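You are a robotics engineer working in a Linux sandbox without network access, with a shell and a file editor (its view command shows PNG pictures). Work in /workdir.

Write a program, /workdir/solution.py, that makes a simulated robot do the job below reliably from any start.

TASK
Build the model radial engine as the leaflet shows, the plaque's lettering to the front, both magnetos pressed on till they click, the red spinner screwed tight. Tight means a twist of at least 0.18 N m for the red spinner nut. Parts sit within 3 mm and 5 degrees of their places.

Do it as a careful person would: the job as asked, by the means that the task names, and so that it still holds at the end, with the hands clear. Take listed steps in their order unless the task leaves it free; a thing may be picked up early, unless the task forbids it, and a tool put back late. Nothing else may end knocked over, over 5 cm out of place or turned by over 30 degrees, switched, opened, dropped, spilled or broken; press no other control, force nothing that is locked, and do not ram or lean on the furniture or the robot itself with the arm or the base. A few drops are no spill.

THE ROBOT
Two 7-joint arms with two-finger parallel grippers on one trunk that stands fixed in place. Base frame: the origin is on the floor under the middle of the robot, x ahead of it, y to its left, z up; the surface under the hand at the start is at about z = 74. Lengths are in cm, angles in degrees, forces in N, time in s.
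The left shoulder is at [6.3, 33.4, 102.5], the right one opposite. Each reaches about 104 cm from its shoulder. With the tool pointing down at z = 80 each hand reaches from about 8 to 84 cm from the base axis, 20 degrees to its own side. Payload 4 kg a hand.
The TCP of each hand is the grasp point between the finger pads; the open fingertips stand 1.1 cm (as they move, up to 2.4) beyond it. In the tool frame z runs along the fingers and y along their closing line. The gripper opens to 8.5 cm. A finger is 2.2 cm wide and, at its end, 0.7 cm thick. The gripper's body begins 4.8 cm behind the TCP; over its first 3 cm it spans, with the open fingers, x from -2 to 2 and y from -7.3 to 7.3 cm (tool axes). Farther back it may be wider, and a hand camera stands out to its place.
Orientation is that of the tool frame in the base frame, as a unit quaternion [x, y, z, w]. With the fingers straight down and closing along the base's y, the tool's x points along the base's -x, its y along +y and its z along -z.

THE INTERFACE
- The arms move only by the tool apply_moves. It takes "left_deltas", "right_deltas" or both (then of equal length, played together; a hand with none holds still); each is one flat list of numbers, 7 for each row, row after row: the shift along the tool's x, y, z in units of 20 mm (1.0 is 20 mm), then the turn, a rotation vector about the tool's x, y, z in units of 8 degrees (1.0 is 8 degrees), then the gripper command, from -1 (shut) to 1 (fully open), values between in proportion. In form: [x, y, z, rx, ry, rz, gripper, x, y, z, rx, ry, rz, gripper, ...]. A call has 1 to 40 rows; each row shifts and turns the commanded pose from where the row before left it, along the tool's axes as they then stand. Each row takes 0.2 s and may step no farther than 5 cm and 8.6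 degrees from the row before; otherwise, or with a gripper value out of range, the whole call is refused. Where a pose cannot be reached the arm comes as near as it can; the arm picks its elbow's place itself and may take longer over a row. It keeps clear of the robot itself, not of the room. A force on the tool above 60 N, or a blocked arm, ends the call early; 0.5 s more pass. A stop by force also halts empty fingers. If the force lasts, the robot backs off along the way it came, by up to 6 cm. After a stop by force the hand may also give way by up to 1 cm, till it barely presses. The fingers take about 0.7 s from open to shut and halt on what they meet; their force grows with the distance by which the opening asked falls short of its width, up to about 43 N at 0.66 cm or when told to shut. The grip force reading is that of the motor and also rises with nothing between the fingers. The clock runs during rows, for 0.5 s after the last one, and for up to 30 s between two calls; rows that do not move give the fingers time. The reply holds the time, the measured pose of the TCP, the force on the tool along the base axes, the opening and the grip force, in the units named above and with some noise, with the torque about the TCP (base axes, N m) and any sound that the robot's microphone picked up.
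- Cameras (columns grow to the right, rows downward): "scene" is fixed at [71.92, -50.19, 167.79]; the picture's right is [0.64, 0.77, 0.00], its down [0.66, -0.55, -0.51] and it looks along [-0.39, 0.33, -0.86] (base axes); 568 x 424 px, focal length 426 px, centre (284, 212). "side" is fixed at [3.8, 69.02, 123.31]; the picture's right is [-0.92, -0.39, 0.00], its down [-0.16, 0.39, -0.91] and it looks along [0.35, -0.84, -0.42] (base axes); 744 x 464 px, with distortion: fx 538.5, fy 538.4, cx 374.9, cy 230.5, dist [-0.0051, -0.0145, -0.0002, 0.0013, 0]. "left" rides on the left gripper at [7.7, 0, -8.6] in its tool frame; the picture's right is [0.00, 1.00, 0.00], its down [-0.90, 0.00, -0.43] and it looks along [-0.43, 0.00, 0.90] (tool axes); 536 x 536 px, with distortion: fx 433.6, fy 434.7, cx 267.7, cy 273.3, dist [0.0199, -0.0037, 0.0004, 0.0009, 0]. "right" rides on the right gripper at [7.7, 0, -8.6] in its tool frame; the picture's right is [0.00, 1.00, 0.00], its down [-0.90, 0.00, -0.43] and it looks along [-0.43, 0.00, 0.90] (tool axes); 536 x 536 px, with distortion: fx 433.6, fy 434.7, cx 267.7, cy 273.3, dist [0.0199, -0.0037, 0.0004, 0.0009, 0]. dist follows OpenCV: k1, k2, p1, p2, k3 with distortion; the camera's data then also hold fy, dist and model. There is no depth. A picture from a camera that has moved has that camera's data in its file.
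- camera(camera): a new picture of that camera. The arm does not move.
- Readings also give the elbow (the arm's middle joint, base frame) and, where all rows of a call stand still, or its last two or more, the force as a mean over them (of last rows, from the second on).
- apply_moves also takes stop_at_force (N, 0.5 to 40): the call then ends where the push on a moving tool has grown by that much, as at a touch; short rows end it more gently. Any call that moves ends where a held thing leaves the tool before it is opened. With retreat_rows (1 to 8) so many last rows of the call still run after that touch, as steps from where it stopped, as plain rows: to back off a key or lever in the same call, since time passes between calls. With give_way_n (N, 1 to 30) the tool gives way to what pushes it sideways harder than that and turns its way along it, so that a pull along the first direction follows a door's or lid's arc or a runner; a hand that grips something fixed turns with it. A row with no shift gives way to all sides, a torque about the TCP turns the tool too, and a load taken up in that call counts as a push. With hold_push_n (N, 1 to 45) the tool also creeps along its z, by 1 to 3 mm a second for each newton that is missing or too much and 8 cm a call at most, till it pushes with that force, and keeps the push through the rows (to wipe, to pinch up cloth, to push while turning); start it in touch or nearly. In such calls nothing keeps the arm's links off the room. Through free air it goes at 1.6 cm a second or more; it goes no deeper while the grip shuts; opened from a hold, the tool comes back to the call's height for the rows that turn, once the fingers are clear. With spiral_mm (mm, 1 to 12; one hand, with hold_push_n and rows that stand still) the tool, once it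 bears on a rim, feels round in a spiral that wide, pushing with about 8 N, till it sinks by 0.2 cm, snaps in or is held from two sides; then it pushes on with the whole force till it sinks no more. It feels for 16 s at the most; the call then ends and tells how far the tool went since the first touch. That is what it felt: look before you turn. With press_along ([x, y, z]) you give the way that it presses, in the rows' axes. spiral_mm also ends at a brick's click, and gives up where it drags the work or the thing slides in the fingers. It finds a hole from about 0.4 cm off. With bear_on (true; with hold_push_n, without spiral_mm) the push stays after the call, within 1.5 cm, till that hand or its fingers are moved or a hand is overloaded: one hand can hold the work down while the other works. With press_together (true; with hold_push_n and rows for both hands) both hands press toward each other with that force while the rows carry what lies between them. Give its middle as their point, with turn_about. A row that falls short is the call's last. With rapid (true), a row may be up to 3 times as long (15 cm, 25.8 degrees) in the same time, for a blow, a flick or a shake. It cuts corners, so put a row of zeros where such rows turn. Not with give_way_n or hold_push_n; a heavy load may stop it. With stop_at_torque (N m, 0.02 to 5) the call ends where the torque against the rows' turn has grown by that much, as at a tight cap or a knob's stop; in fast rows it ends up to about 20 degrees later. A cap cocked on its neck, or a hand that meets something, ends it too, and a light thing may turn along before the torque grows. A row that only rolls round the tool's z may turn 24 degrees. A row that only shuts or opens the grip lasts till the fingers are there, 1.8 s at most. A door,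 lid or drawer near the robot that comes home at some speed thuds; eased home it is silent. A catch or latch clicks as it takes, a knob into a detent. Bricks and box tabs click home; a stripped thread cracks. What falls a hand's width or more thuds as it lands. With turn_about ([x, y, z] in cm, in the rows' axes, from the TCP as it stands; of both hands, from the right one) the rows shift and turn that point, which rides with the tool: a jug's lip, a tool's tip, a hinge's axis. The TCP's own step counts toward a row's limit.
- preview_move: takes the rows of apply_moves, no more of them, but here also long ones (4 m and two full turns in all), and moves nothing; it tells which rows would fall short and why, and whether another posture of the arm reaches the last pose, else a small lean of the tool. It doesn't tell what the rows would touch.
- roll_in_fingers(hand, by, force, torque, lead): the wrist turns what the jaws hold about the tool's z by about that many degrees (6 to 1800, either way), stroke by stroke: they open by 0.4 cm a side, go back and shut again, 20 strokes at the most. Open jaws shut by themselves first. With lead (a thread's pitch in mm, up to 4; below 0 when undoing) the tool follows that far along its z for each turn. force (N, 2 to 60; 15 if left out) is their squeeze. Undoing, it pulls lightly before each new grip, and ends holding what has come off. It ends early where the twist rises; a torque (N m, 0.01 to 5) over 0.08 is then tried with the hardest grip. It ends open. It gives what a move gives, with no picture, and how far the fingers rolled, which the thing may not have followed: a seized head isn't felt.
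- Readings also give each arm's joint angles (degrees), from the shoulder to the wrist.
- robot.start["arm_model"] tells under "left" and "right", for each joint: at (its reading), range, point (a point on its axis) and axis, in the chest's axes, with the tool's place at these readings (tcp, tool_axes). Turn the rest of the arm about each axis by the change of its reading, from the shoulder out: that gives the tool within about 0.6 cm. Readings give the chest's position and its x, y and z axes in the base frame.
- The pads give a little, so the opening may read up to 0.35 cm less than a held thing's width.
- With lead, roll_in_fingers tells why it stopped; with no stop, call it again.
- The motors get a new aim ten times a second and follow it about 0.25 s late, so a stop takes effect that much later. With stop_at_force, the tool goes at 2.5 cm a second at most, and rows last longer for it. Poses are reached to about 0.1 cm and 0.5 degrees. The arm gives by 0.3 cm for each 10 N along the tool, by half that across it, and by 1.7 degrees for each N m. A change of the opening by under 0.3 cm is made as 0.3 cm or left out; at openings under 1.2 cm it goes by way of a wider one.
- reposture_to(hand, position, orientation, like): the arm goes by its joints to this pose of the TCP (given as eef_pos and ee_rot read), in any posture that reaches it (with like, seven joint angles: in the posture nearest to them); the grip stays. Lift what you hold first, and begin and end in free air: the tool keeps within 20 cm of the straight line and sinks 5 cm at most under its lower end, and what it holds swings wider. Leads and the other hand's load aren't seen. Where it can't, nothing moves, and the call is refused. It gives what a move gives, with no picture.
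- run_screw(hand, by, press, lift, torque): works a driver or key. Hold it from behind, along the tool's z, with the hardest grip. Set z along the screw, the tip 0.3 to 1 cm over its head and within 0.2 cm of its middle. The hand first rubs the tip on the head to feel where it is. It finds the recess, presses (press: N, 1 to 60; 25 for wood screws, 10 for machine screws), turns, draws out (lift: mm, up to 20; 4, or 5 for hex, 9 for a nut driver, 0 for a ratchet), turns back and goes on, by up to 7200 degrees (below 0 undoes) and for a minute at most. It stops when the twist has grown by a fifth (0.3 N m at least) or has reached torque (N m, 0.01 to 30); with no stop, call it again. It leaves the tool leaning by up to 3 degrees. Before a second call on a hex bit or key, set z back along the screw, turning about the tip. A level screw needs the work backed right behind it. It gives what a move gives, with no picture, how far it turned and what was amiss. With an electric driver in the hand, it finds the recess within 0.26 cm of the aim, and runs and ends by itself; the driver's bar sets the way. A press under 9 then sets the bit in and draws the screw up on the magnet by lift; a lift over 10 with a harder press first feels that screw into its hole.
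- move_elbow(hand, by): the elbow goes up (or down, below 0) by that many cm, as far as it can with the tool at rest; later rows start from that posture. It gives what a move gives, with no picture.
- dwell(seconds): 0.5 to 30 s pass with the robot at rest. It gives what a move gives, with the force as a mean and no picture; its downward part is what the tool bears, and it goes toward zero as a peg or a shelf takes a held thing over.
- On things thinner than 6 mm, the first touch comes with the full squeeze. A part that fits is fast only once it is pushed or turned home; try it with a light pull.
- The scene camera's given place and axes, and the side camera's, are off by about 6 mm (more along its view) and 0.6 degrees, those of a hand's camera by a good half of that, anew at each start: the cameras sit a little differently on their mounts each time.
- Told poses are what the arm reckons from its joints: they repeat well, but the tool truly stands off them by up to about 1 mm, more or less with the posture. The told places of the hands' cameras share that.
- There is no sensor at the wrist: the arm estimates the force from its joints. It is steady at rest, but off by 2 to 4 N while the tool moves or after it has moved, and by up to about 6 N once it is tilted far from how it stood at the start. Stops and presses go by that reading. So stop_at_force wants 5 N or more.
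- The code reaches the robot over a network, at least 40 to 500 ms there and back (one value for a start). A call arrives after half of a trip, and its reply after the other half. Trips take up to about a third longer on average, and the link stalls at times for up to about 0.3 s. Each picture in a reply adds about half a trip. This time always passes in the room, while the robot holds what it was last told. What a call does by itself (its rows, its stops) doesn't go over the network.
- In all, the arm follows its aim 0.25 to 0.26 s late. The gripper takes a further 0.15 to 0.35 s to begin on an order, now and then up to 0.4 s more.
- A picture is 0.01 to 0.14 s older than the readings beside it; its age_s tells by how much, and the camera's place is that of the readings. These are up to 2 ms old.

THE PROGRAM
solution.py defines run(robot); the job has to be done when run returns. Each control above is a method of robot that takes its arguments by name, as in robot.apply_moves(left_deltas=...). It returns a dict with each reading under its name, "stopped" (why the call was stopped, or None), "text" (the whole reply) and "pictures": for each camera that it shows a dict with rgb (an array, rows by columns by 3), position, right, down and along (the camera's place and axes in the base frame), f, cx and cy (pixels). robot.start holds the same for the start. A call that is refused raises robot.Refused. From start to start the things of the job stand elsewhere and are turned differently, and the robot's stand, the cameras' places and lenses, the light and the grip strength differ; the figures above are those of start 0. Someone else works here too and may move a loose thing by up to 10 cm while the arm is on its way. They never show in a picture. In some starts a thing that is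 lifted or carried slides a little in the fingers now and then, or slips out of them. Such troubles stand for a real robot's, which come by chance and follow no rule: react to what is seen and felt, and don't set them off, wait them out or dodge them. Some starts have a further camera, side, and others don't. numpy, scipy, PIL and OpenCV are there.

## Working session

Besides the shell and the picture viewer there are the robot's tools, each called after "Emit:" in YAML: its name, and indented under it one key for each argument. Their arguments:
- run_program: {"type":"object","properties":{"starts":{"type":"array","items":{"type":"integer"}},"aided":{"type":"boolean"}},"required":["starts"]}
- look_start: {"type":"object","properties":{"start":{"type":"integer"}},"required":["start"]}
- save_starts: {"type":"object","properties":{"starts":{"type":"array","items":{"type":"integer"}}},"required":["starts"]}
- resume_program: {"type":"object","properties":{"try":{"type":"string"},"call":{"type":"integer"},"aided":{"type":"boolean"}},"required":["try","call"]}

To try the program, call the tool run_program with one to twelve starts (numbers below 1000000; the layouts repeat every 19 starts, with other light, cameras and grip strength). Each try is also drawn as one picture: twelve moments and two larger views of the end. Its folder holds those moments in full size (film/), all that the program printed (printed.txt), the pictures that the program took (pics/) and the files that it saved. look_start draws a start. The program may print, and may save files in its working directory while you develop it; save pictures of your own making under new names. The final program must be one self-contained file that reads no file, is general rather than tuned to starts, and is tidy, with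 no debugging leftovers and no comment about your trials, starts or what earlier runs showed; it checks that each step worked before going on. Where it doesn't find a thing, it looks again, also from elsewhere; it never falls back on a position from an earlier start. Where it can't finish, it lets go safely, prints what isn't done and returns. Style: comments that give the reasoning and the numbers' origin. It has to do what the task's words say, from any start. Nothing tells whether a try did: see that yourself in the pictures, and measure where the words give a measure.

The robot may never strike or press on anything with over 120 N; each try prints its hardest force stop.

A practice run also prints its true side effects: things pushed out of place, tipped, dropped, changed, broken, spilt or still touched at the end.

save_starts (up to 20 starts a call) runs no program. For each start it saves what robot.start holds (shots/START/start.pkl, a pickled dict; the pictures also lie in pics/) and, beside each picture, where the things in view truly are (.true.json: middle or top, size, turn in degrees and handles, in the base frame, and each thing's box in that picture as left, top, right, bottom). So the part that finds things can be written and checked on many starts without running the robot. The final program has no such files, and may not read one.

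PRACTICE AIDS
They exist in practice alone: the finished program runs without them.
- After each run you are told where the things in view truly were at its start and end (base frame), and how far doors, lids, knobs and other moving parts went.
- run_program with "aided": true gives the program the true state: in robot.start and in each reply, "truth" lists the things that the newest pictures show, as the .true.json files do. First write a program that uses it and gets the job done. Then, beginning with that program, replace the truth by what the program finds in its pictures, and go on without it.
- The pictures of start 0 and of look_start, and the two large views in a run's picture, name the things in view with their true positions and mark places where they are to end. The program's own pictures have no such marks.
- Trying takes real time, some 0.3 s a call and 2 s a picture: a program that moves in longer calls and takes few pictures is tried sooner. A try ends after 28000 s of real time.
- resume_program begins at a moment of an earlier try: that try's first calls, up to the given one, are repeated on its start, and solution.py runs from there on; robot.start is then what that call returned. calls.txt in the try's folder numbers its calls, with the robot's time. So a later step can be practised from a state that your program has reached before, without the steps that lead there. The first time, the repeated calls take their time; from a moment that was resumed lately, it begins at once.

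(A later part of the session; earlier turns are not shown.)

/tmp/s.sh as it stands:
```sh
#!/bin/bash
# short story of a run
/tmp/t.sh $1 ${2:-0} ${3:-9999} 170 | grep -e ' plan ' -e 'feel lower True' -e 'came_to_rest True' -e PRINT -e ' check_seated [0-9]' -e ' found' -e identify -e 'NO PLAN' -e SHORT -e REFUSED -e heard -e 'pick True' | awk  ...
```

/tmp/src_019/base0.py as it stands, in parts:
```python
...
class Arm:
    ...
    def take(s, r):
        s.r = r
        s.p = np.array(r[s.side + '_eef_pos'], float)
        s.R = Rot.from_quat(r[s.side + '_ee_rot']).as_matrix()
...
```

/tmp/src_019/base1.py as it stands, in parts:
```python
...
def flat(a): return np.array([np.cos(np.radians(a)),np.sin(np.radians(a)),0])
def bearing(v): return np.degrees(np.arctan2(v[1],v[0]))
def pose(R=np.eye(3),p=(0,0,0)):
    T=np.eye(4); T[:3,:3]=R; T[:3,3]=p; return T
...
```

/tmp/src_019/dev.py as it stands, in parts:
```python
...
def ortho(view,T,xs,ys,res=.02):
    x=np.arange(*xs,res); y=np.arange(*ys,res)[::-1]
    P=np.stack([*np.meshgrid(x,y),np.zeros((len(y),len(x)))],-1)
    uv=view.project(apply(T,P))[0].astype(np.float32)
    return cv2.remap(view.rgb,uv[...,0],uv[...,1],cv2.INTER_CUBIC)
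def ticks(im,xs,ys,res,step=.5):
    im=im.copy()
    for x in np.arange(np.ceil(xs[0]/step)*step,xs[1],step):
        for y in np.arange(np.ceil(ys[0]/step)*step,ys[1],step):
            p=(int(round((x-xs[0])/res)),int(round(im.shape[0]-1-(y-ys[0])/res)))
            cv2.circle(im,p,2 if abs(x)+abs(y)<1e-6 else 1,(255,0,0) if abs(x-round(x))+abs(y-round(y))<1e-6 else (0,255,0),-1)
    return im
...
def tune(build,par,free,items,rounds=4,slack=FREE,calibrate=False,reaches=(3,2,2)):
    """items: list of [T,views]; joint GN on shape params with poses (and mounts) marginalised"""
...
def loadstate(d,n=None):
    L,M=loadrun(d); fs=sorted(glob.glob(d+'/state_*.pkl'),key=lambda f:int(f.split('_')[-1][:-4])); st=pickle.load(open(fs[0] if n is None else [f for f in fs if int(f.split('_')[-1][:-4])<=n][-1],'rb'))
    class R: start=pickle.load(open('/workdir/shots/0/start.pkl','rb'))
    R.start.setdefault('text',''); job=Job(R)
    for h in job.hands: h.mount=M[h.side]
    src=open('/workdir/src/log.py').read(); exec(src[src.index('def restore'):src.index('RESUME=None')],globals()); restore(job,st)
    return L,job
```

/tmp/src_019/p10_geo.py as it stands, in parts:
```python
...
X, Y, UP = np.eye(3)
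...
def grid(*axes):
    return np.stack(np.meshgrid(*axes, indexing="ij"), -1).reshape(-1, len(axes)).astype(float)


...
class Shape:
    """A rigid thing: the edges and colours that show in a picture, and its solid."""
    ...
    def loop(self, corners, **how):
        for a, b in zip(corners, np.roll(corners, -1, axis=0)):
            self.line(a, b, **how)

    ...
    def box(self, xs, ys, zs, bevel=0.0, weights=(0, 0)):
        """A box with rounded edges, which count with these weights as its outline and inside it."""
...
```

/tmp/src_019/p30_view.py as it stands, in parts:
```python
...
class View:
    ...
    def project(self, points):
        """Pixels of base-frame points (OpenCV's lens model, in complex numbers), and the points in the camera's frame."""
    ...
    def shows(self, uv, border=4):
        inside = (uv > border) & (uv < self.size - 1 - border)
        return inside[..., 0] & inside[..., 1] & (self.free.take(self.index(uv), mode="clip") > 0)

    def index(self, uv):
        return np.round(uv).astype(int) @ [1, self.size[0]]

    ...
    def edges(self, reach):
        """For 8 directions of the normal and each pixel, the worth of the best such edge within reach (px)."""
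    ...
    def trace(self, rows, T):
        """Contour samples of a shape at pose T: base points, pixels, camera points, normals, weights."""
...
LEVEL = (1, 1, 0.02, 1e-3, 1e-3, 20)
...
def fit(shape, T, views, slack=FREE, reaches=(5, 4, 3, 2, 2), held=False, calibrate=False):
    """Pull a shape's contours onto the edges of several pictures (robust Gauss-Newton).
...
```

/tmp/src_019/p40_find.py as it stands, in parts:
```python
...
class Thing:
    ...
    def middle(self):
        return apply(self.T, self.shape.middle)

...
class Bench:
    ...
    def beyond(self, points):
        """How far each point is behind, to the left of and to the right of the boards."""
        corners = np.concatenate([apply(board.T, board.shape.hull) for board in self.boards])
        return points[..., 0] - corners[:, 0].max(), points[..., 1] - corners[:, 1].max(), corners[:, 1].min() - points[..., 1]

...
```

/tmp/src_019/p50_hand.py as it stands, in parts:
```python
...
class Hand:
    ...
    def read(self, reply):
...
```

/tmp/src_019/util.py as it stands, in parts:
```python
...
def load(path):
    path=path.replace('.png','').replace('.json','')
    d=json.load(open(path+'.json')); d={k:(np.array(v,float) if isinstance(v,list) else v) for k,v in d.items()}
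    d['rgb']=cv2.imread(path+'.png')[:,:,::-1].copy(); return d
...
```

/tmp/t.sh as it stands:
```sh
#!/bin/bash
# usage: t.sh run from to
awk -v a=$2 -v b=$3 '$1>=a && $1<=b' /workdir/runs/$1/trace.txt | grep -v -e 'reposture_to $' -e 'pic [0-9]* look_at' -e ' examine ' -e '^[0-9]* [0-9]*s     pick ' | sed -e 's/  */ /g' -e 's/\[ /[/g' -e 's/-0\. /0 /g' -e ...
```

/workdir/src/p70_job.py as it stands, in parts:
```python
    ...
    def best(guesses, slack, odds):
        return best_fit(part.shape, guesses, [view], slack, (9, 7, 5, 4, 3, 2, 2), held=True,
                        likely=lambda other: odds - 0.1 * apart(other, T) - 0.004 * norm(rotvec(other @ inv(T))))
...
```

View /workdir/v/a.png

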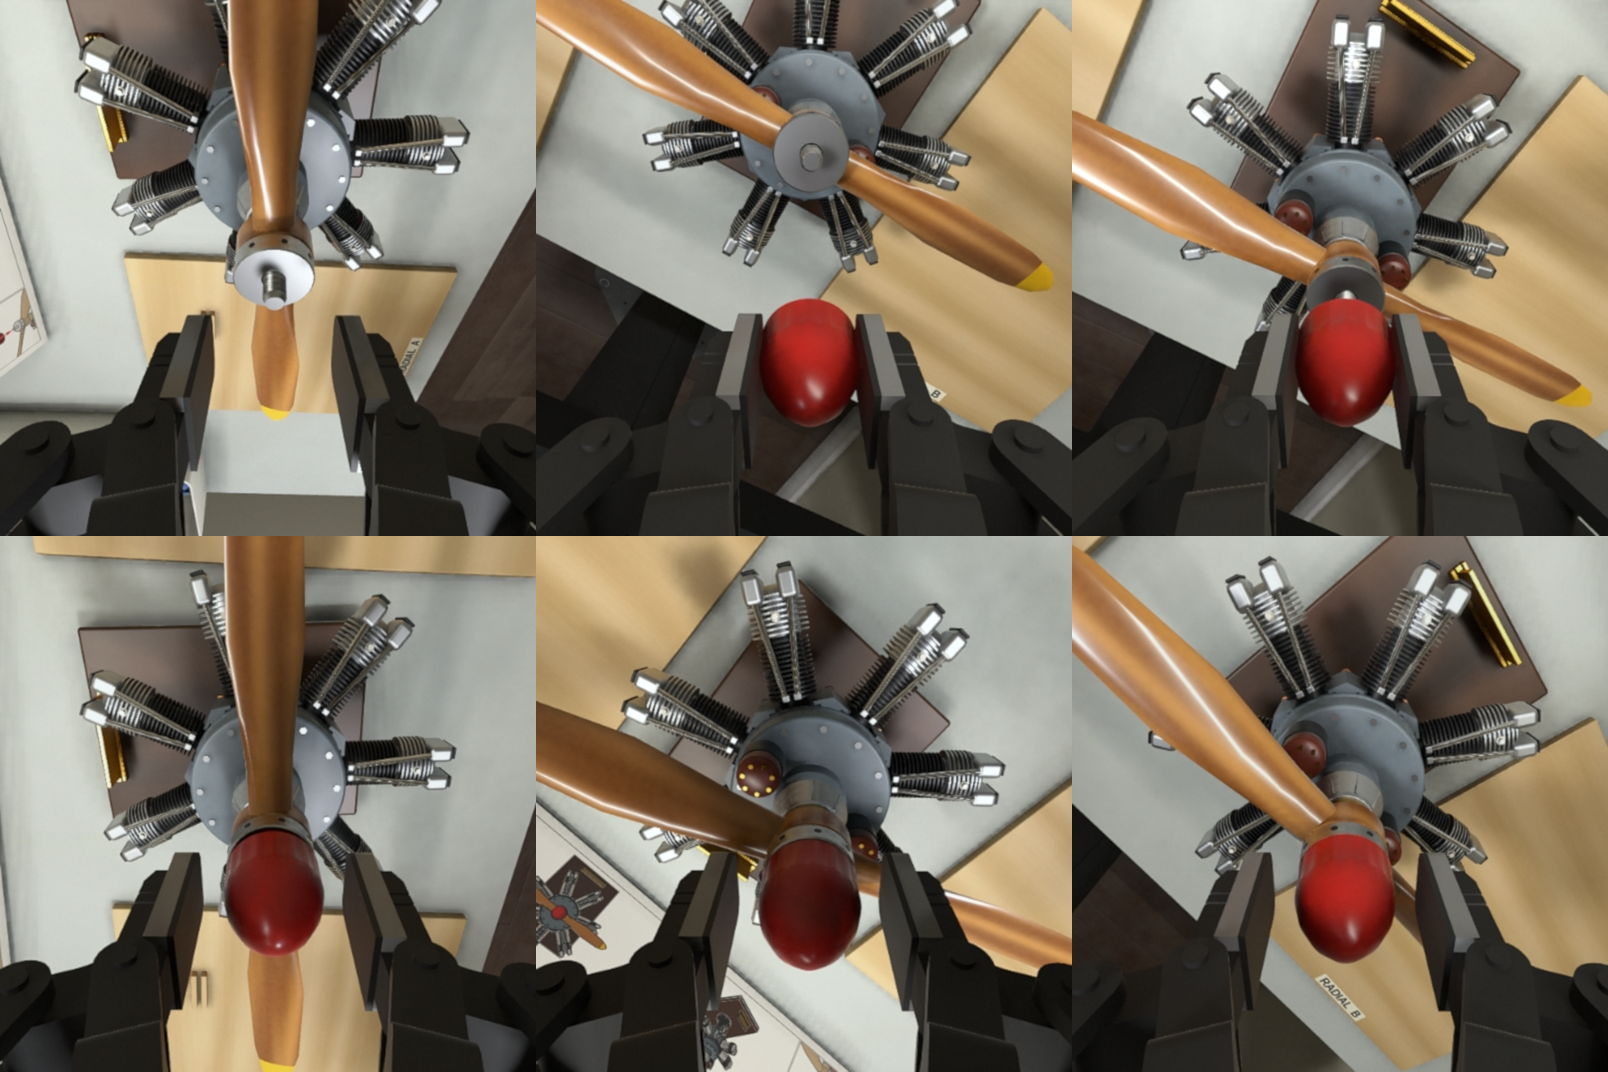

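```bash
cd /workdir; tail -22 runs/019_start52/calls.txt | cut -c1-330; python3 - <<'E'
import json,numpy as np
np.set_printoptions(precision=3,suppress=True)
for r in ('019_start52','019_start53','018_start46'):
  L=json.load(open('/workdir/runs/%s/log.json'%r))
  for l in L[-4:]:
    T=np.array(l['T']);S=np.array(l['stand']); print(r,l['n'],T[:3,3]-S[:3,3],T[:3,2],l['gap'])
E
grep -h roll_in runs/019_start53/trace.txt runs/018_start46/trace.txt
```

```text
674 1952.3 s apply_moves
675 1955.4 s apply_moves
676 1955.7 s camera
677 1957.7 s apply_moves
678 1959.9 s apply_moves
679 1960.2 s camera
680 1962.2 s apply_moves
681 1965.7 s apply_moves
682 1966.9 s apply_moves
683 1968.7 s apply_moves
684 1971.9 s apply_moves
685 2033.4 s roll_in_fingers
686 2034.0 s camera
687 2038.2 s apply_moves
688 2099.2 s roll_in_fingers
689 2099.5 s camera
690 2104.8 s apply_moves
691 2159.9 s roll_in_fingers
692 2160.6 s camera
693 2162.8 s apply_moves
694 2166.4 s apply_moves
695 2169.3 s reposture_to
019_start52 679 [ 0.029  0.071 23.665] [-0.019 -0.02  -1.   ] 2.84
019_start52 686 [ 0.011  0.035 21.844] [-0.018 -0.016 -1.   ] 4.25
019_start52 689 [ 0.001  0.005 21.154] [-0.01  -0.023 -1.   ] 4.25
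019_start52 692 [-0.019 -0.015 21.294] [-0.015 -0.024 -1.   ] 4.28
019_start53 556 [-0.001  0.037 23.562] [-0.016 -0.015 -1.   ] 2.85
019_start53 563 [ 0.094 -0.003 21.664] [-0.025 -0.008 -1.   ] 4.23
019_start53 566 [ 0.114 -0.043 21.644] [-0.018 -0.003 -1.   ] 4.17
019_start53 569 [ 0.094  0.017 21.354] [-0.006 -0.015 -1.   ] 4.17
018_start46 693 [-0.068  0.027 23.625] [ 0.003 -0.001 -1.   ] 2.84
018_start46 700 [-0.022  0.026 21.767] [ 0.002 -0.014 -1.   ] 4.25
018_start46 703 [-0.042  0.006 21.417] [ 0.01  0.01 -1.  ] 4.25
018_start46 706 [-0.052  0.016 21.287] [-0.005  0.009 -1.   ] 4.28
562 1880s   < roll_in_fingers fingers rolled: 840.0 | strokes: 6
565 1949s   < roll_in_fingers fingers rolled: 840.0 | strokes: 6
568 2008s   < roll_in_fingers fingers rolled: 553.0 | strokes: 6 | stopped: the twist at the wrist rose to the torque asked for
572 2022s END real 3803 wait 2916 {'apply_moves': 1937, 'camera': 333, 'reposture_to': 87, 'roll_in_fingers': 557} 151
699 2178s   < roll_in_fingers fingers rolled: 840.0 | strokes: 6
702 2249s   < roll_in_fingers fingers rolled: 840.0 | strokes: 6
705 2299s   < roll_in_fingers fingers rolled: 496.0 | strokes: 5 | stopped: the twist at the wrist rose to the torque asked for
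709 2310s END real 3090 wait 2894 {'apply_moves': 1998, 'reposture_to': 104, 'camera': 316, 'roll_in_fingers': 475} 188
```

```bash
cd /workdir; /tmp/s.sh 019_start54 0 330 130 | tail -22; /tmp/t.sh 019_start54 0 999 160 | grep -e 'feel travel' | head -3; cat > /tmp/a.py <<'E'
exec(open('/workdir/src/dev.py').read())
L,job=loadstate('/workdir/runs/019_start54',9999); b=job.bench
print(b.front,[(t.T[:2,3],bearing(t.T[:3,0])) for t in b.boards]); print([(t.name,t.middle.round(1),int(t.tilt)) for t in b.loose])
print([(k,l['n'],l['tag'],l['side']) for k,l in enumerate(L) if k<26])
ims=[L[k]['view'].rgb for k in (0,1,20,22,len(L)-1,len(L)-2)]
cv2.imwrite('/workdir/v/a.png',np.vstack([np.hstack(ims[-6:-3]),np.hstack(ims[-3:])])[:,:,::-1])
E
OMP_NUM_THREADS=1 python3 /tmp/a.py
```

```text
184 chk 0.53/325 [-0.01 0.02 0 -0.06 0.24 -0.07]
190 plan cylinder [28.47 14.49 76.32] tilt 0 left c1.9 w2.3 lean 12>11 held [2.05 0 2.05] seat [-1.95 -2.44]
208 came_to_rest  [-0.01 0.01 0.75]
211 chk 0.64/301 [0.01 -0.02 0 -0.04 0.56 0.05]
216 plan cylinder [40.01 22.1 76.28] tilt 0 left c2.9 w2.3 lean 0>0 held [2.1 0 1.76] seat [2.81 -1.35]
234 came_to_rest  [-0.03 0.01 0.76]
237 chk 0.26/55 [0 0 0. 0.05 -0.01 0.05]
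244 chk 0.47/867 [-0.01 0.02 0.01 0.08 0.15 -0.05]
244 chk 0.48/864 [-0.02 0.06 0.05 1.25 0.9 -0.18]
249 plan cylinder [29.7 24.63 76.32] tilt 0 left c3.0 w2.3 lean 12>11 held [2.05 0 2.05] seat [-3.12 0 ]
268 came_to_rest  [0.06 0 0.69]
271 chk 0.54/294 [-0.01 0.02 0 -0.11 0.15 -0.03]
276 plan cylinder [41.57 31.67 75.26] tilt 90 left c5.6 w6.0 lean -36>53 held [-0.24 -3. 1.7 ] RELAY cylinder [32.25 7. 76.26] til
280 PRINT cylinder: the hand touched something on its way down
288 plan cylinder [41.63 31.71 75.32] tilt 91 left c5.6 w6.0 lean -37>53 held [-0.24 -3. 1.7 ] RELAY cylinder [32.25 7. 76.26] til
292 PRINT cylinder: the hand touched something on its way down
300 plan cylinder [41.61 31.7 75.28] tilt 90 left c5.6 w6.0 lean -36>53 held [-0.24 -3. 1.7 ] RELAY cylinder [32.25 7. 76.26] tilt
303 PRINT cylinder: the hand touched something on its way down
311 plan cylinder [41.62 31.7 75.28] tilt 90 left c5.6 w6.0 lean -37>53 held [-0.24 -3. 1.7 ] RELAY cylinder [32.25 7. 76.26] tilt
315 PRINT cylinder: the hand touched something on its way down
323 plan cylinder [41.61 31.66 75.27] tilt 90 left c5.6 w6.0 lean -36>53 held [-0.24 -3. 1.7 ] RELAY cylinder [32.25 7. 76.26] til
326 PRINT cylinder: the hand touched something on its way down
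280 feel travel True left [-0.1 -0.02 0.94] F [0.8 1.5 -2.2] gap 6.84
292 feel travel True left [0.02 0.21 1. ] F [2.1 0.2 -0.7] gap 6.84
303 feel travel True left [-0.09 0.03 1. ] F [1.1 1.1 0 ] gap 6.84
19.75 [(array([ 41.288, -36.543]), np.float64(9.981403172224852)), (array([39.433, 14.295]), np.float64(-0.8938470004707635))]
[('front cover', array([ 44.2, -29.1,  76.3]), 0), ('spinner', array([ 33.2, -52.5,  76.1]), 27), ('cylinder', array([20.1,  4.3, 75.1]), 87), ('cylinder', array([41.6, 31.7, 75.3]), 90), ('magneto', array([ 36.9, -35.8,  76. ]), 0), ('magneto', array([ 36.3, -29.6,  76. ]), 0), ('cam gear', array([ 45. , -37.5,  75.7]), 0), ('thrust collar', array([ 37.5, -39.8,  75.4]), 1), ('nose case', array([ 46.5, -43.1,  76. ]), 0), ('hub plate', array([ 29.1, -26.9,  75.3]), 2)]
[(0, 3, 'sweep/survey', 'left'), (1, 5, 'sweep/survey', 'left'), (2, 7, 'sweep/survey', 'left'), (3, 9, 'sweep/survey', 'left'), (4, 12, 'sweep/survey', 'right'), (5, 14, 'sweep/survey', 'right'), (6, 16, 'sweep/survey', 'right'), (7, 18, 'sweep/survey', 'right'), (8, 21, 'calibrate/g', 'right'), (9, 24, 'calibrate/g', 'right'), (10, 28, 'calibrate/g', 'right'), (11, 32, 'calibrate/g', 'right'), (12, 37, 'calibrate/g', 'left'), (13, 40, 'calibrate/g', 'left'), (14, 44, 'calibrate/g', 'left'), (15, 47, 'calibrate/g', 'left'), (16, 51, 'look_at/survey', 'right'), (17, 53, 'look_at/survey', 'right'), (18, 55, 'look_at/survey', 'right'), (19, 57, 'look_at/survey', 'right'), (20, 62, 'look_at/survey', 'left'), (21, 64, 'look_at/survey', 'left'), (22, 66, 'look_at/survey', 'left'), (23, 68, 'look_at/survey', 'left'), (24, 73, 'look_at/examine', 'right'), (25, 75, 'look_at/examine', 'right')]
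```

View /workdir/v/a.png

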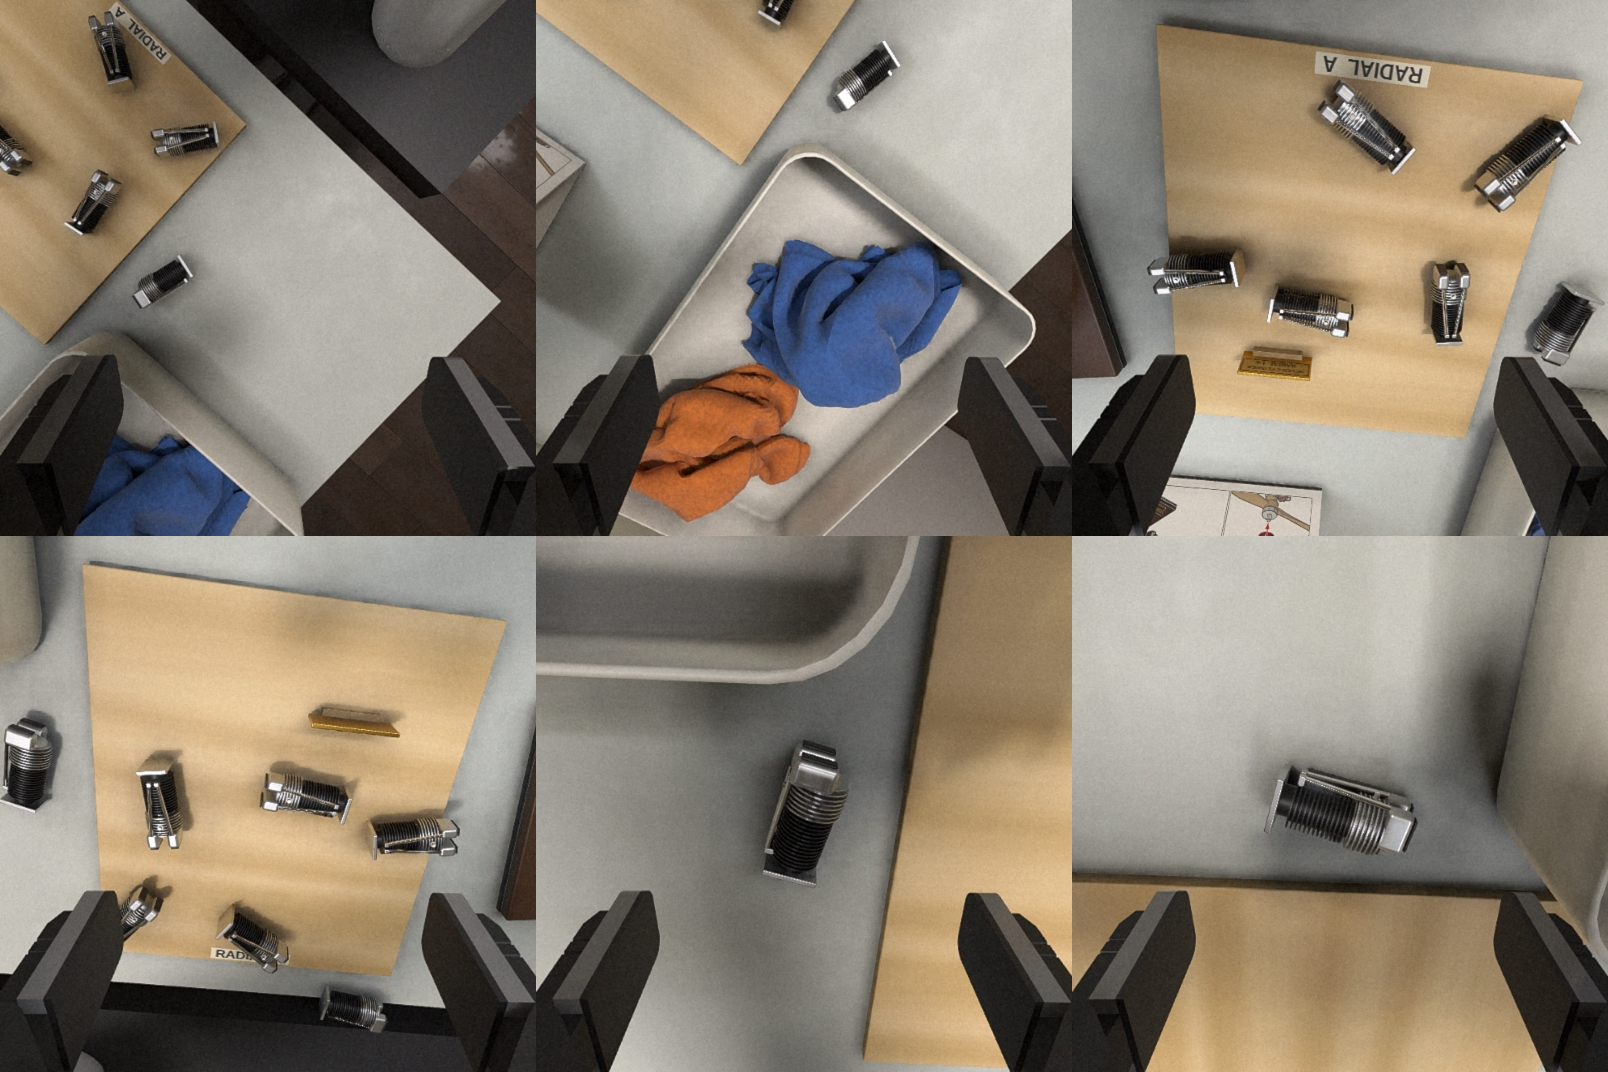

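```bash
cd /workdir; cat > /tmp/a.py <<'E'
exec(open('/workdir/src/dev.py').read())
L,job=loadstate('/workdir/runs/019_start54',9999); b=job.bench
rows=[]
xs,ys=(40,85),(24,60)
for z in (82,84,86):
    ims=[ortho(L[k]['view'],pose([0,0,z]),xs,ys,.085) for k in (0,1)]
    g=[i.mean(2) for i in ims]
    rows.append(ticks(np.dstack([g[0],g[1],g[1]]).astype(np.uint8),xs,ys,.085,5))
top=np.hstack(rows)
rows=[]
for r in ('019_start52','019_start53','018_start46'):
    L,job=loadstate('/workdir/runs/'+r); b=job.bench; print(r,b.front,[t.T[:2,3] for t in b.boards])
    xs2=(xs[0]+b.front-19.75,xs[1]+b.front-19.75)
    im=cv2.imread('/workdir/runs/'+r+'/pics/000_scene.png')[:,:,::-1]
    rows.append(cv2.resize(im,(top.shape[1]//3,top.shape[0])))
cv2.imwrite('/workdir/v/a.png',np.vstack([top,np.hstack(rows)])[:,:,::-1])
E
OMP_NUM_THREADS=1 python3 /tmp/a.py
```

```text
019_start52 39.5 [array([ 59.944, -21.968]), array([58.237, 29.326])]
019_start53 24.5 [array([ 44.741, -21.863]), array([39.714, 28.99 ])]
018_start46 20.0 [array([38.396, 18.605]), array([ 39.822, -32.082])]
```

View /workdir/v/a.png

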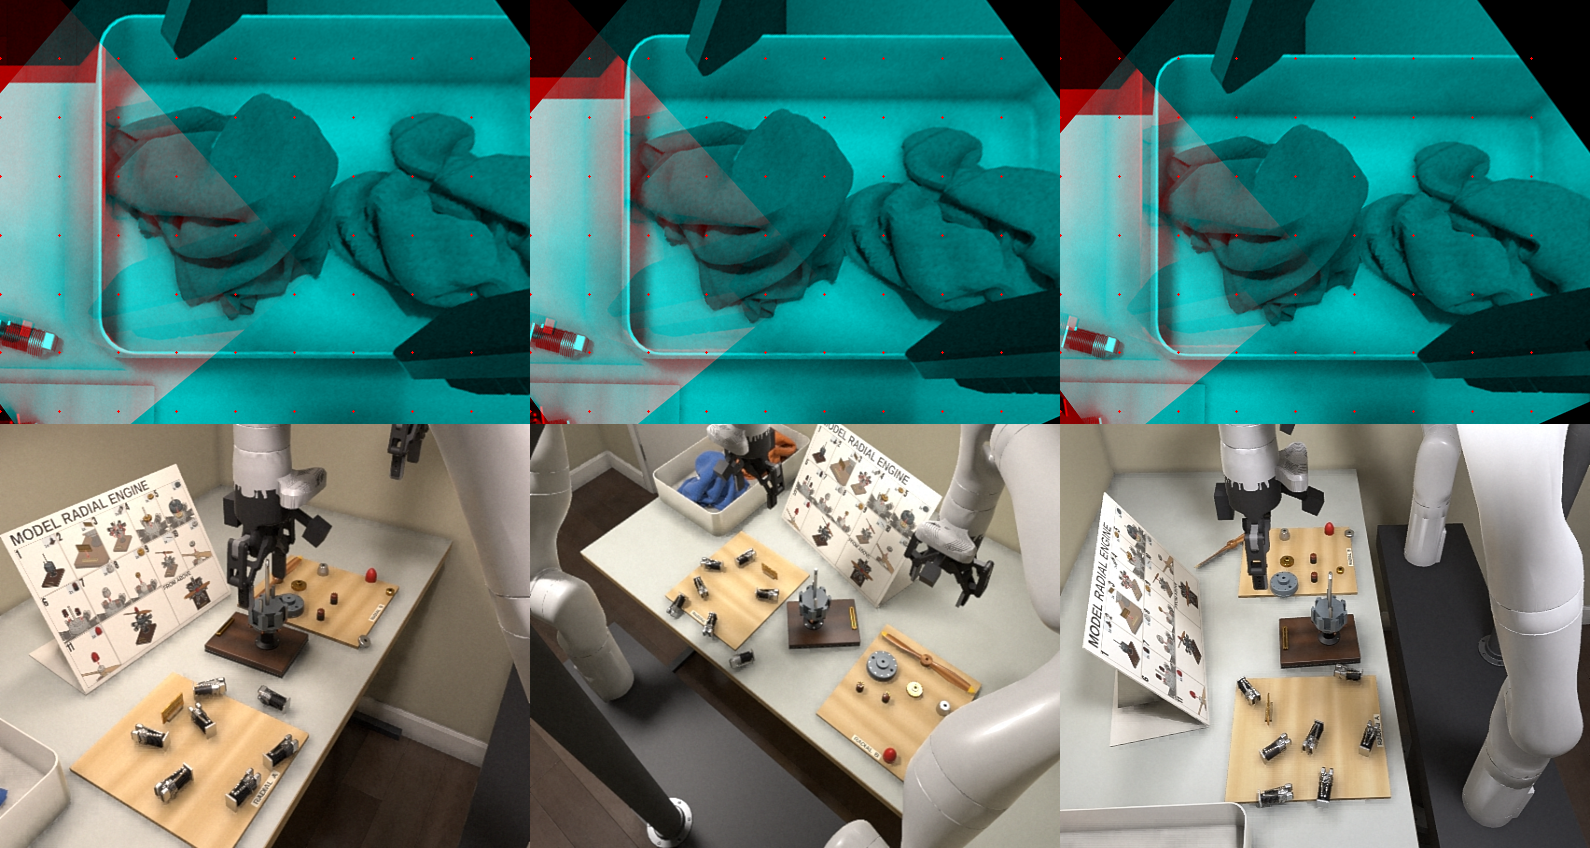

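```bash
cd /workdir; cat > /tmp/a.py <<'E'
exec(open('/workdir/src/dev.py').read())
def tub(hx=19.5,hy=13.5,r=3.0,h=10.5):
    s=Shape(0.7); s.box([-hx,hx],[-hy,hy],[0,h-.3])
    s.loop([np.sign(flat(q+45))*[hx-r,hy-r,0]+r*flat(q+a)+UP*h for q in range(0,360,90) for a in range(0,91,15)])
    return s
L,job=loadstate('/workdir/runs/019_start54',9999); b=job.bench
vs=[L[k]['view'] for k in (0,1,20,len(L)-1)]
for h in (9,10,11,12,13):
    hy=13.5*(117.5-74-h)/(117.5-84)
    T=pose([48.1+19.5,29.7+hy,74]); f=fit(tub(h=h,hy=hy),T,vs,LEVEL,(20,16,12,9,7,5,4,3,2,2)); print(h,hy,f.score,f.T[:3,3]-[19.5,hy,0],bearing(f.T[:3,0]))
    if h==9 or f.score>best[0].score: best=f,h,hy
f,h,hy=best
items=[[f.T,vs]]
par=tune(tub,dict(hx=19.5,hy=hy,r=3,h=h),['hy','r','h'],items,4,LEVEL,reaches=(6,4,3))
s=tub(**par); ims=[]
for v in vs:
    im=v.rgb.copy(); _,uv,_,_,w=v.trace(s.edges,items[0][0])
    for p in uv[w>0]: cv2.circle(im,tuple(p.round().astype(int)),1,(0,255,0),-1)
    ims.append(im)
print(items[0][0][:3,3])
cv2.imwrite('/workdir/v/a.png',np.vstack([np.hstack(ims[:2]),np.hstack(ims[2:])])[:,:,::-1])
E
OMP_NUM_THREADS=1 python3 /tmp/a.py
```

```text
9 13.902985074626866 0.47544879866903245 [48.494 30.037 73.995] 0.42774922335092647
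10 13.5 0.5195503860380352 [48.451 30.011 74.01 ] -0.04707691941137195
11 13.097014925373134 0.48774034833985286 [48.374 29.966 74.01 ] 0.001866130729818031
12 12.694029850746269 0.5006525740236214 [48.3   29.922 74.012] 0.017891473528256246
13 12.291044776119403 0.5264405191773721 [48.221 29.875 74.012] 0.03289886953931212
[0.57] {'hx': 19.5, 'hy': 12.296, 'r': 2.891, 'h': 13.048}
[67.715 42.13  74.053]
```

View /workdir/v/a.png

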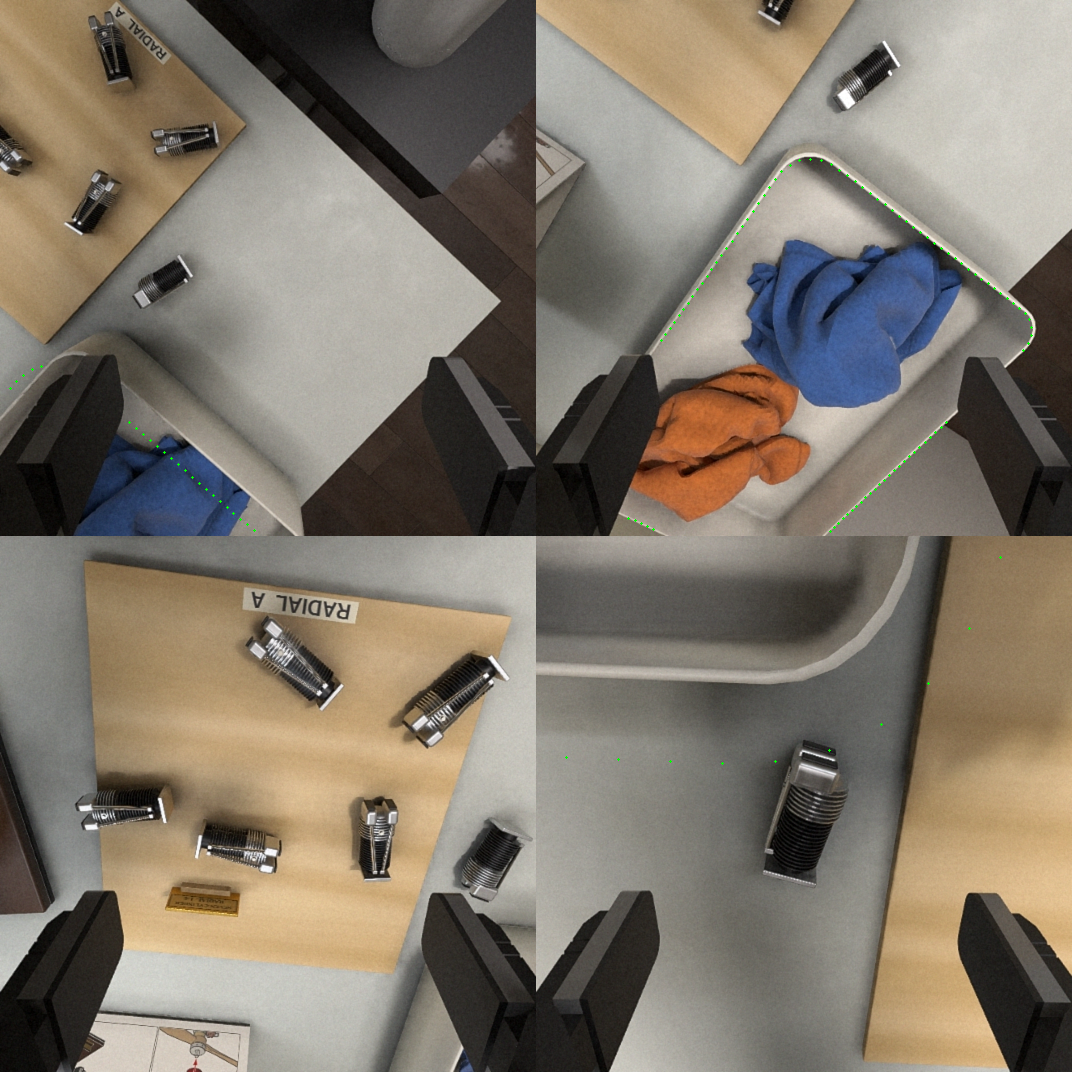

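```bash
cd /workdir; cat > /tmp/a.py <<'E'
exec(open('/workdir/src/dev.py').read())
def tub(hx=20,hy=14,r=3.0,h=9):
    s=Shape(0.7); s.box([-hx,hx],[-hy,hy],[0,h-.1])
    s.loop([np.sign(flat(q+45))*[hx-r,hy-r,0]+r*flat(q+a)+UP*h for q in range(0,360,90) for a in range(0,91,15)])
    return s
L,job=loadstate('/workdir/runs/019_start54',9999); b=job.bench
vs=[L[k]['view'] for k in (0,1,20,len(L)-1,len(L)-2)]
for h in (8.5,9,9.5,10):
  T=pose([48.4+20,30+14,74]); f=fit(tub(h=h),T,vs,LEVEL,(9,7,5,4,3,2,2))
  items=[[f.T,vs]]
  par=tune(tub,dict(hx=20,hy=14,r=3,h=h),['hy','r','h'],items,5,LEVEL,reaches=(8,4,3)); print(items[0][0][:3,3]-[20,par['hy'],0])
s=tub(); ims=[]
for r in ('019_start54','019_start52','019_start53','018_start46','018_start42','018_start43','018_start44','018_start45','018_start47'):
    try: L,job=loadstate('/workdir/runs/'+r)
    except Exception as e: print(r,e); continue
    b=job.bench; vs=[L[k]['view'] for k in range(24) if L[k]['side']=='left']
    t0=time.time()
    P=grid(np.arange(30,100,.7),np.arange(30,80,.7),[74]); tot=0;cnt=20
    rows=s.edges[::3]
    for v in vs:
        uv=v.project(P[:,None]+rows[:,:3])[0]; run=v.project(P[:,None]+rows[:,:3]+.1*rows[:,3:6])[0]-uv
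        d=np.round(bearing(run)/22.5+4).astype(int)%8; m=v.edges(4); w=v.shows(uv)
        tot=tot+(m.take(v.index(uv)+d*m[0].size,mode='clip')*w).sum(1); cnt=cnt+w.sum(1)
    sc=(tot-.35*cnt)/np.sqrt(cnt); o=np.argsort(-sc)[:12]
    fs=sorted([fit(s,pose(P[k]),vs,(1,1,.02,1e-3,1e-3,2),(7,5,4,3,2)) for k in o],key=merit,reverse=True)
    print(r,b.front,'%.1fs'%(time.time()-t0),[('%.2f/%d'%(f.score,f.size),(f.T[:2,3]-[20+b.front,14]).round(1)) for f in (fs[0],fs[5],fs[-1])],sc[o[[0,-1]]], 'leftgap',b.beyond(fs[0].T[:3,3]-Y*14)[1])
    v=vs[1]; im=v.rgb.copy(); _,uv,_,_,w=v.trace(s.edges,fs[0].T)
    for p in uv[w>0]: cv2.circle(im,tuple(p.round().astype(int)),2,(0,255,0),-1)
    ims.append(cv2.resize(im,(360,360)))
cv2.imwrite('/workdir/v/a.png',np.vstack([np.hstack(ims[:4]),np.hstack(ims[-4:])])[:,:,::-1])
E
OMP_NUM_THREADS=1 python3 /tmp/a.py
```

```text
[0.64] {'hx': 20, 'hy': 14.038, 'r': 3.006, 'h': 8.656}
[48.546 30.045 74.066]
[0.63] {'hx': 20, 'hy': 14.125, 'r': 3.0, 'h': 8.813}
[48.543 29.827 73.957]
[0.53] {'hx': 20, 'hy': 13.918, 'r': 2.753, 'h': 9.052}
[48.542 30.022 73.948]
[0.53] {'hx': 20, 'hy': 13.642, 'r': 2.805, 'h': 9.744}
[48.477 30.002 73.967]
019_start54 19.75 2.7s [('0.61/185', array([28.8, 29.9])), ('0.19/239', array([25.3, 29.9])), ('0.15/183', array([29.3, 29.6]))] [3.288 1.75 ] leftgap 2.420048838834326
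019_start52 39.5 3.5s [('0.73/70', array([28.5, 44.7])), ('0.64/75', array([28.6, 41.8])), ('0.38/78', array([28.6, 40.5]))] [1.043 0.44 ] leftgap 2.392445386808042
019_start53 24.5 2.6s [('0.52/77', array([28.8, 44.7])), ('0.29/72', array([29.7, 44.7])), ('0.12/133', array([40.2, 19.4]))] [1.186 0.509] leftgap 2.7569032327622978
018_start46 20.0 2.6s [('0.60/146', array([28.5, 34.9])), ('0.26/151', array([28. , 34.5])), ('0.13/225', array([27.9, 28.4]))] [2.537 1.17 ] leftgap 3.172835199086535
018_start42 34.75 2.6s [('0.64/104', array([28.5, 29.9])), ('0.32/127', array([24.8, 29.9])), ('0.20/134', array([24.3, 29.6]))] [1.914 0.995] leftgap 2.980712231248816
018_start43 30.0 2.9s [('0.64/52', array([28.1, 49.7])), ('0.25/90', array([48.8, 16.1])), ('0.18/62', array([33.3, 45.9]))] [0.485 0.201] leftgap 2.2950594528304578
018_start44 25.0 2.3s [('0.53/119', array([28.4, 34.8])), ('0.36/123', array([28.1, 34.7])), ('0.19/178', array([23.8, 34.8]))] [1.873 0.828] leftgap 2.8191626586743297
018_start45 30.0 2.4s [('0.66/98', array([28.3, 34.9])), ('0.31/97', array([28.3, 34.6])), ('0.17/149', array([22.6, 34.8]))] [1.69  0.757] leftgap 2.9063967736229728
018_start47 list index out of range
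```

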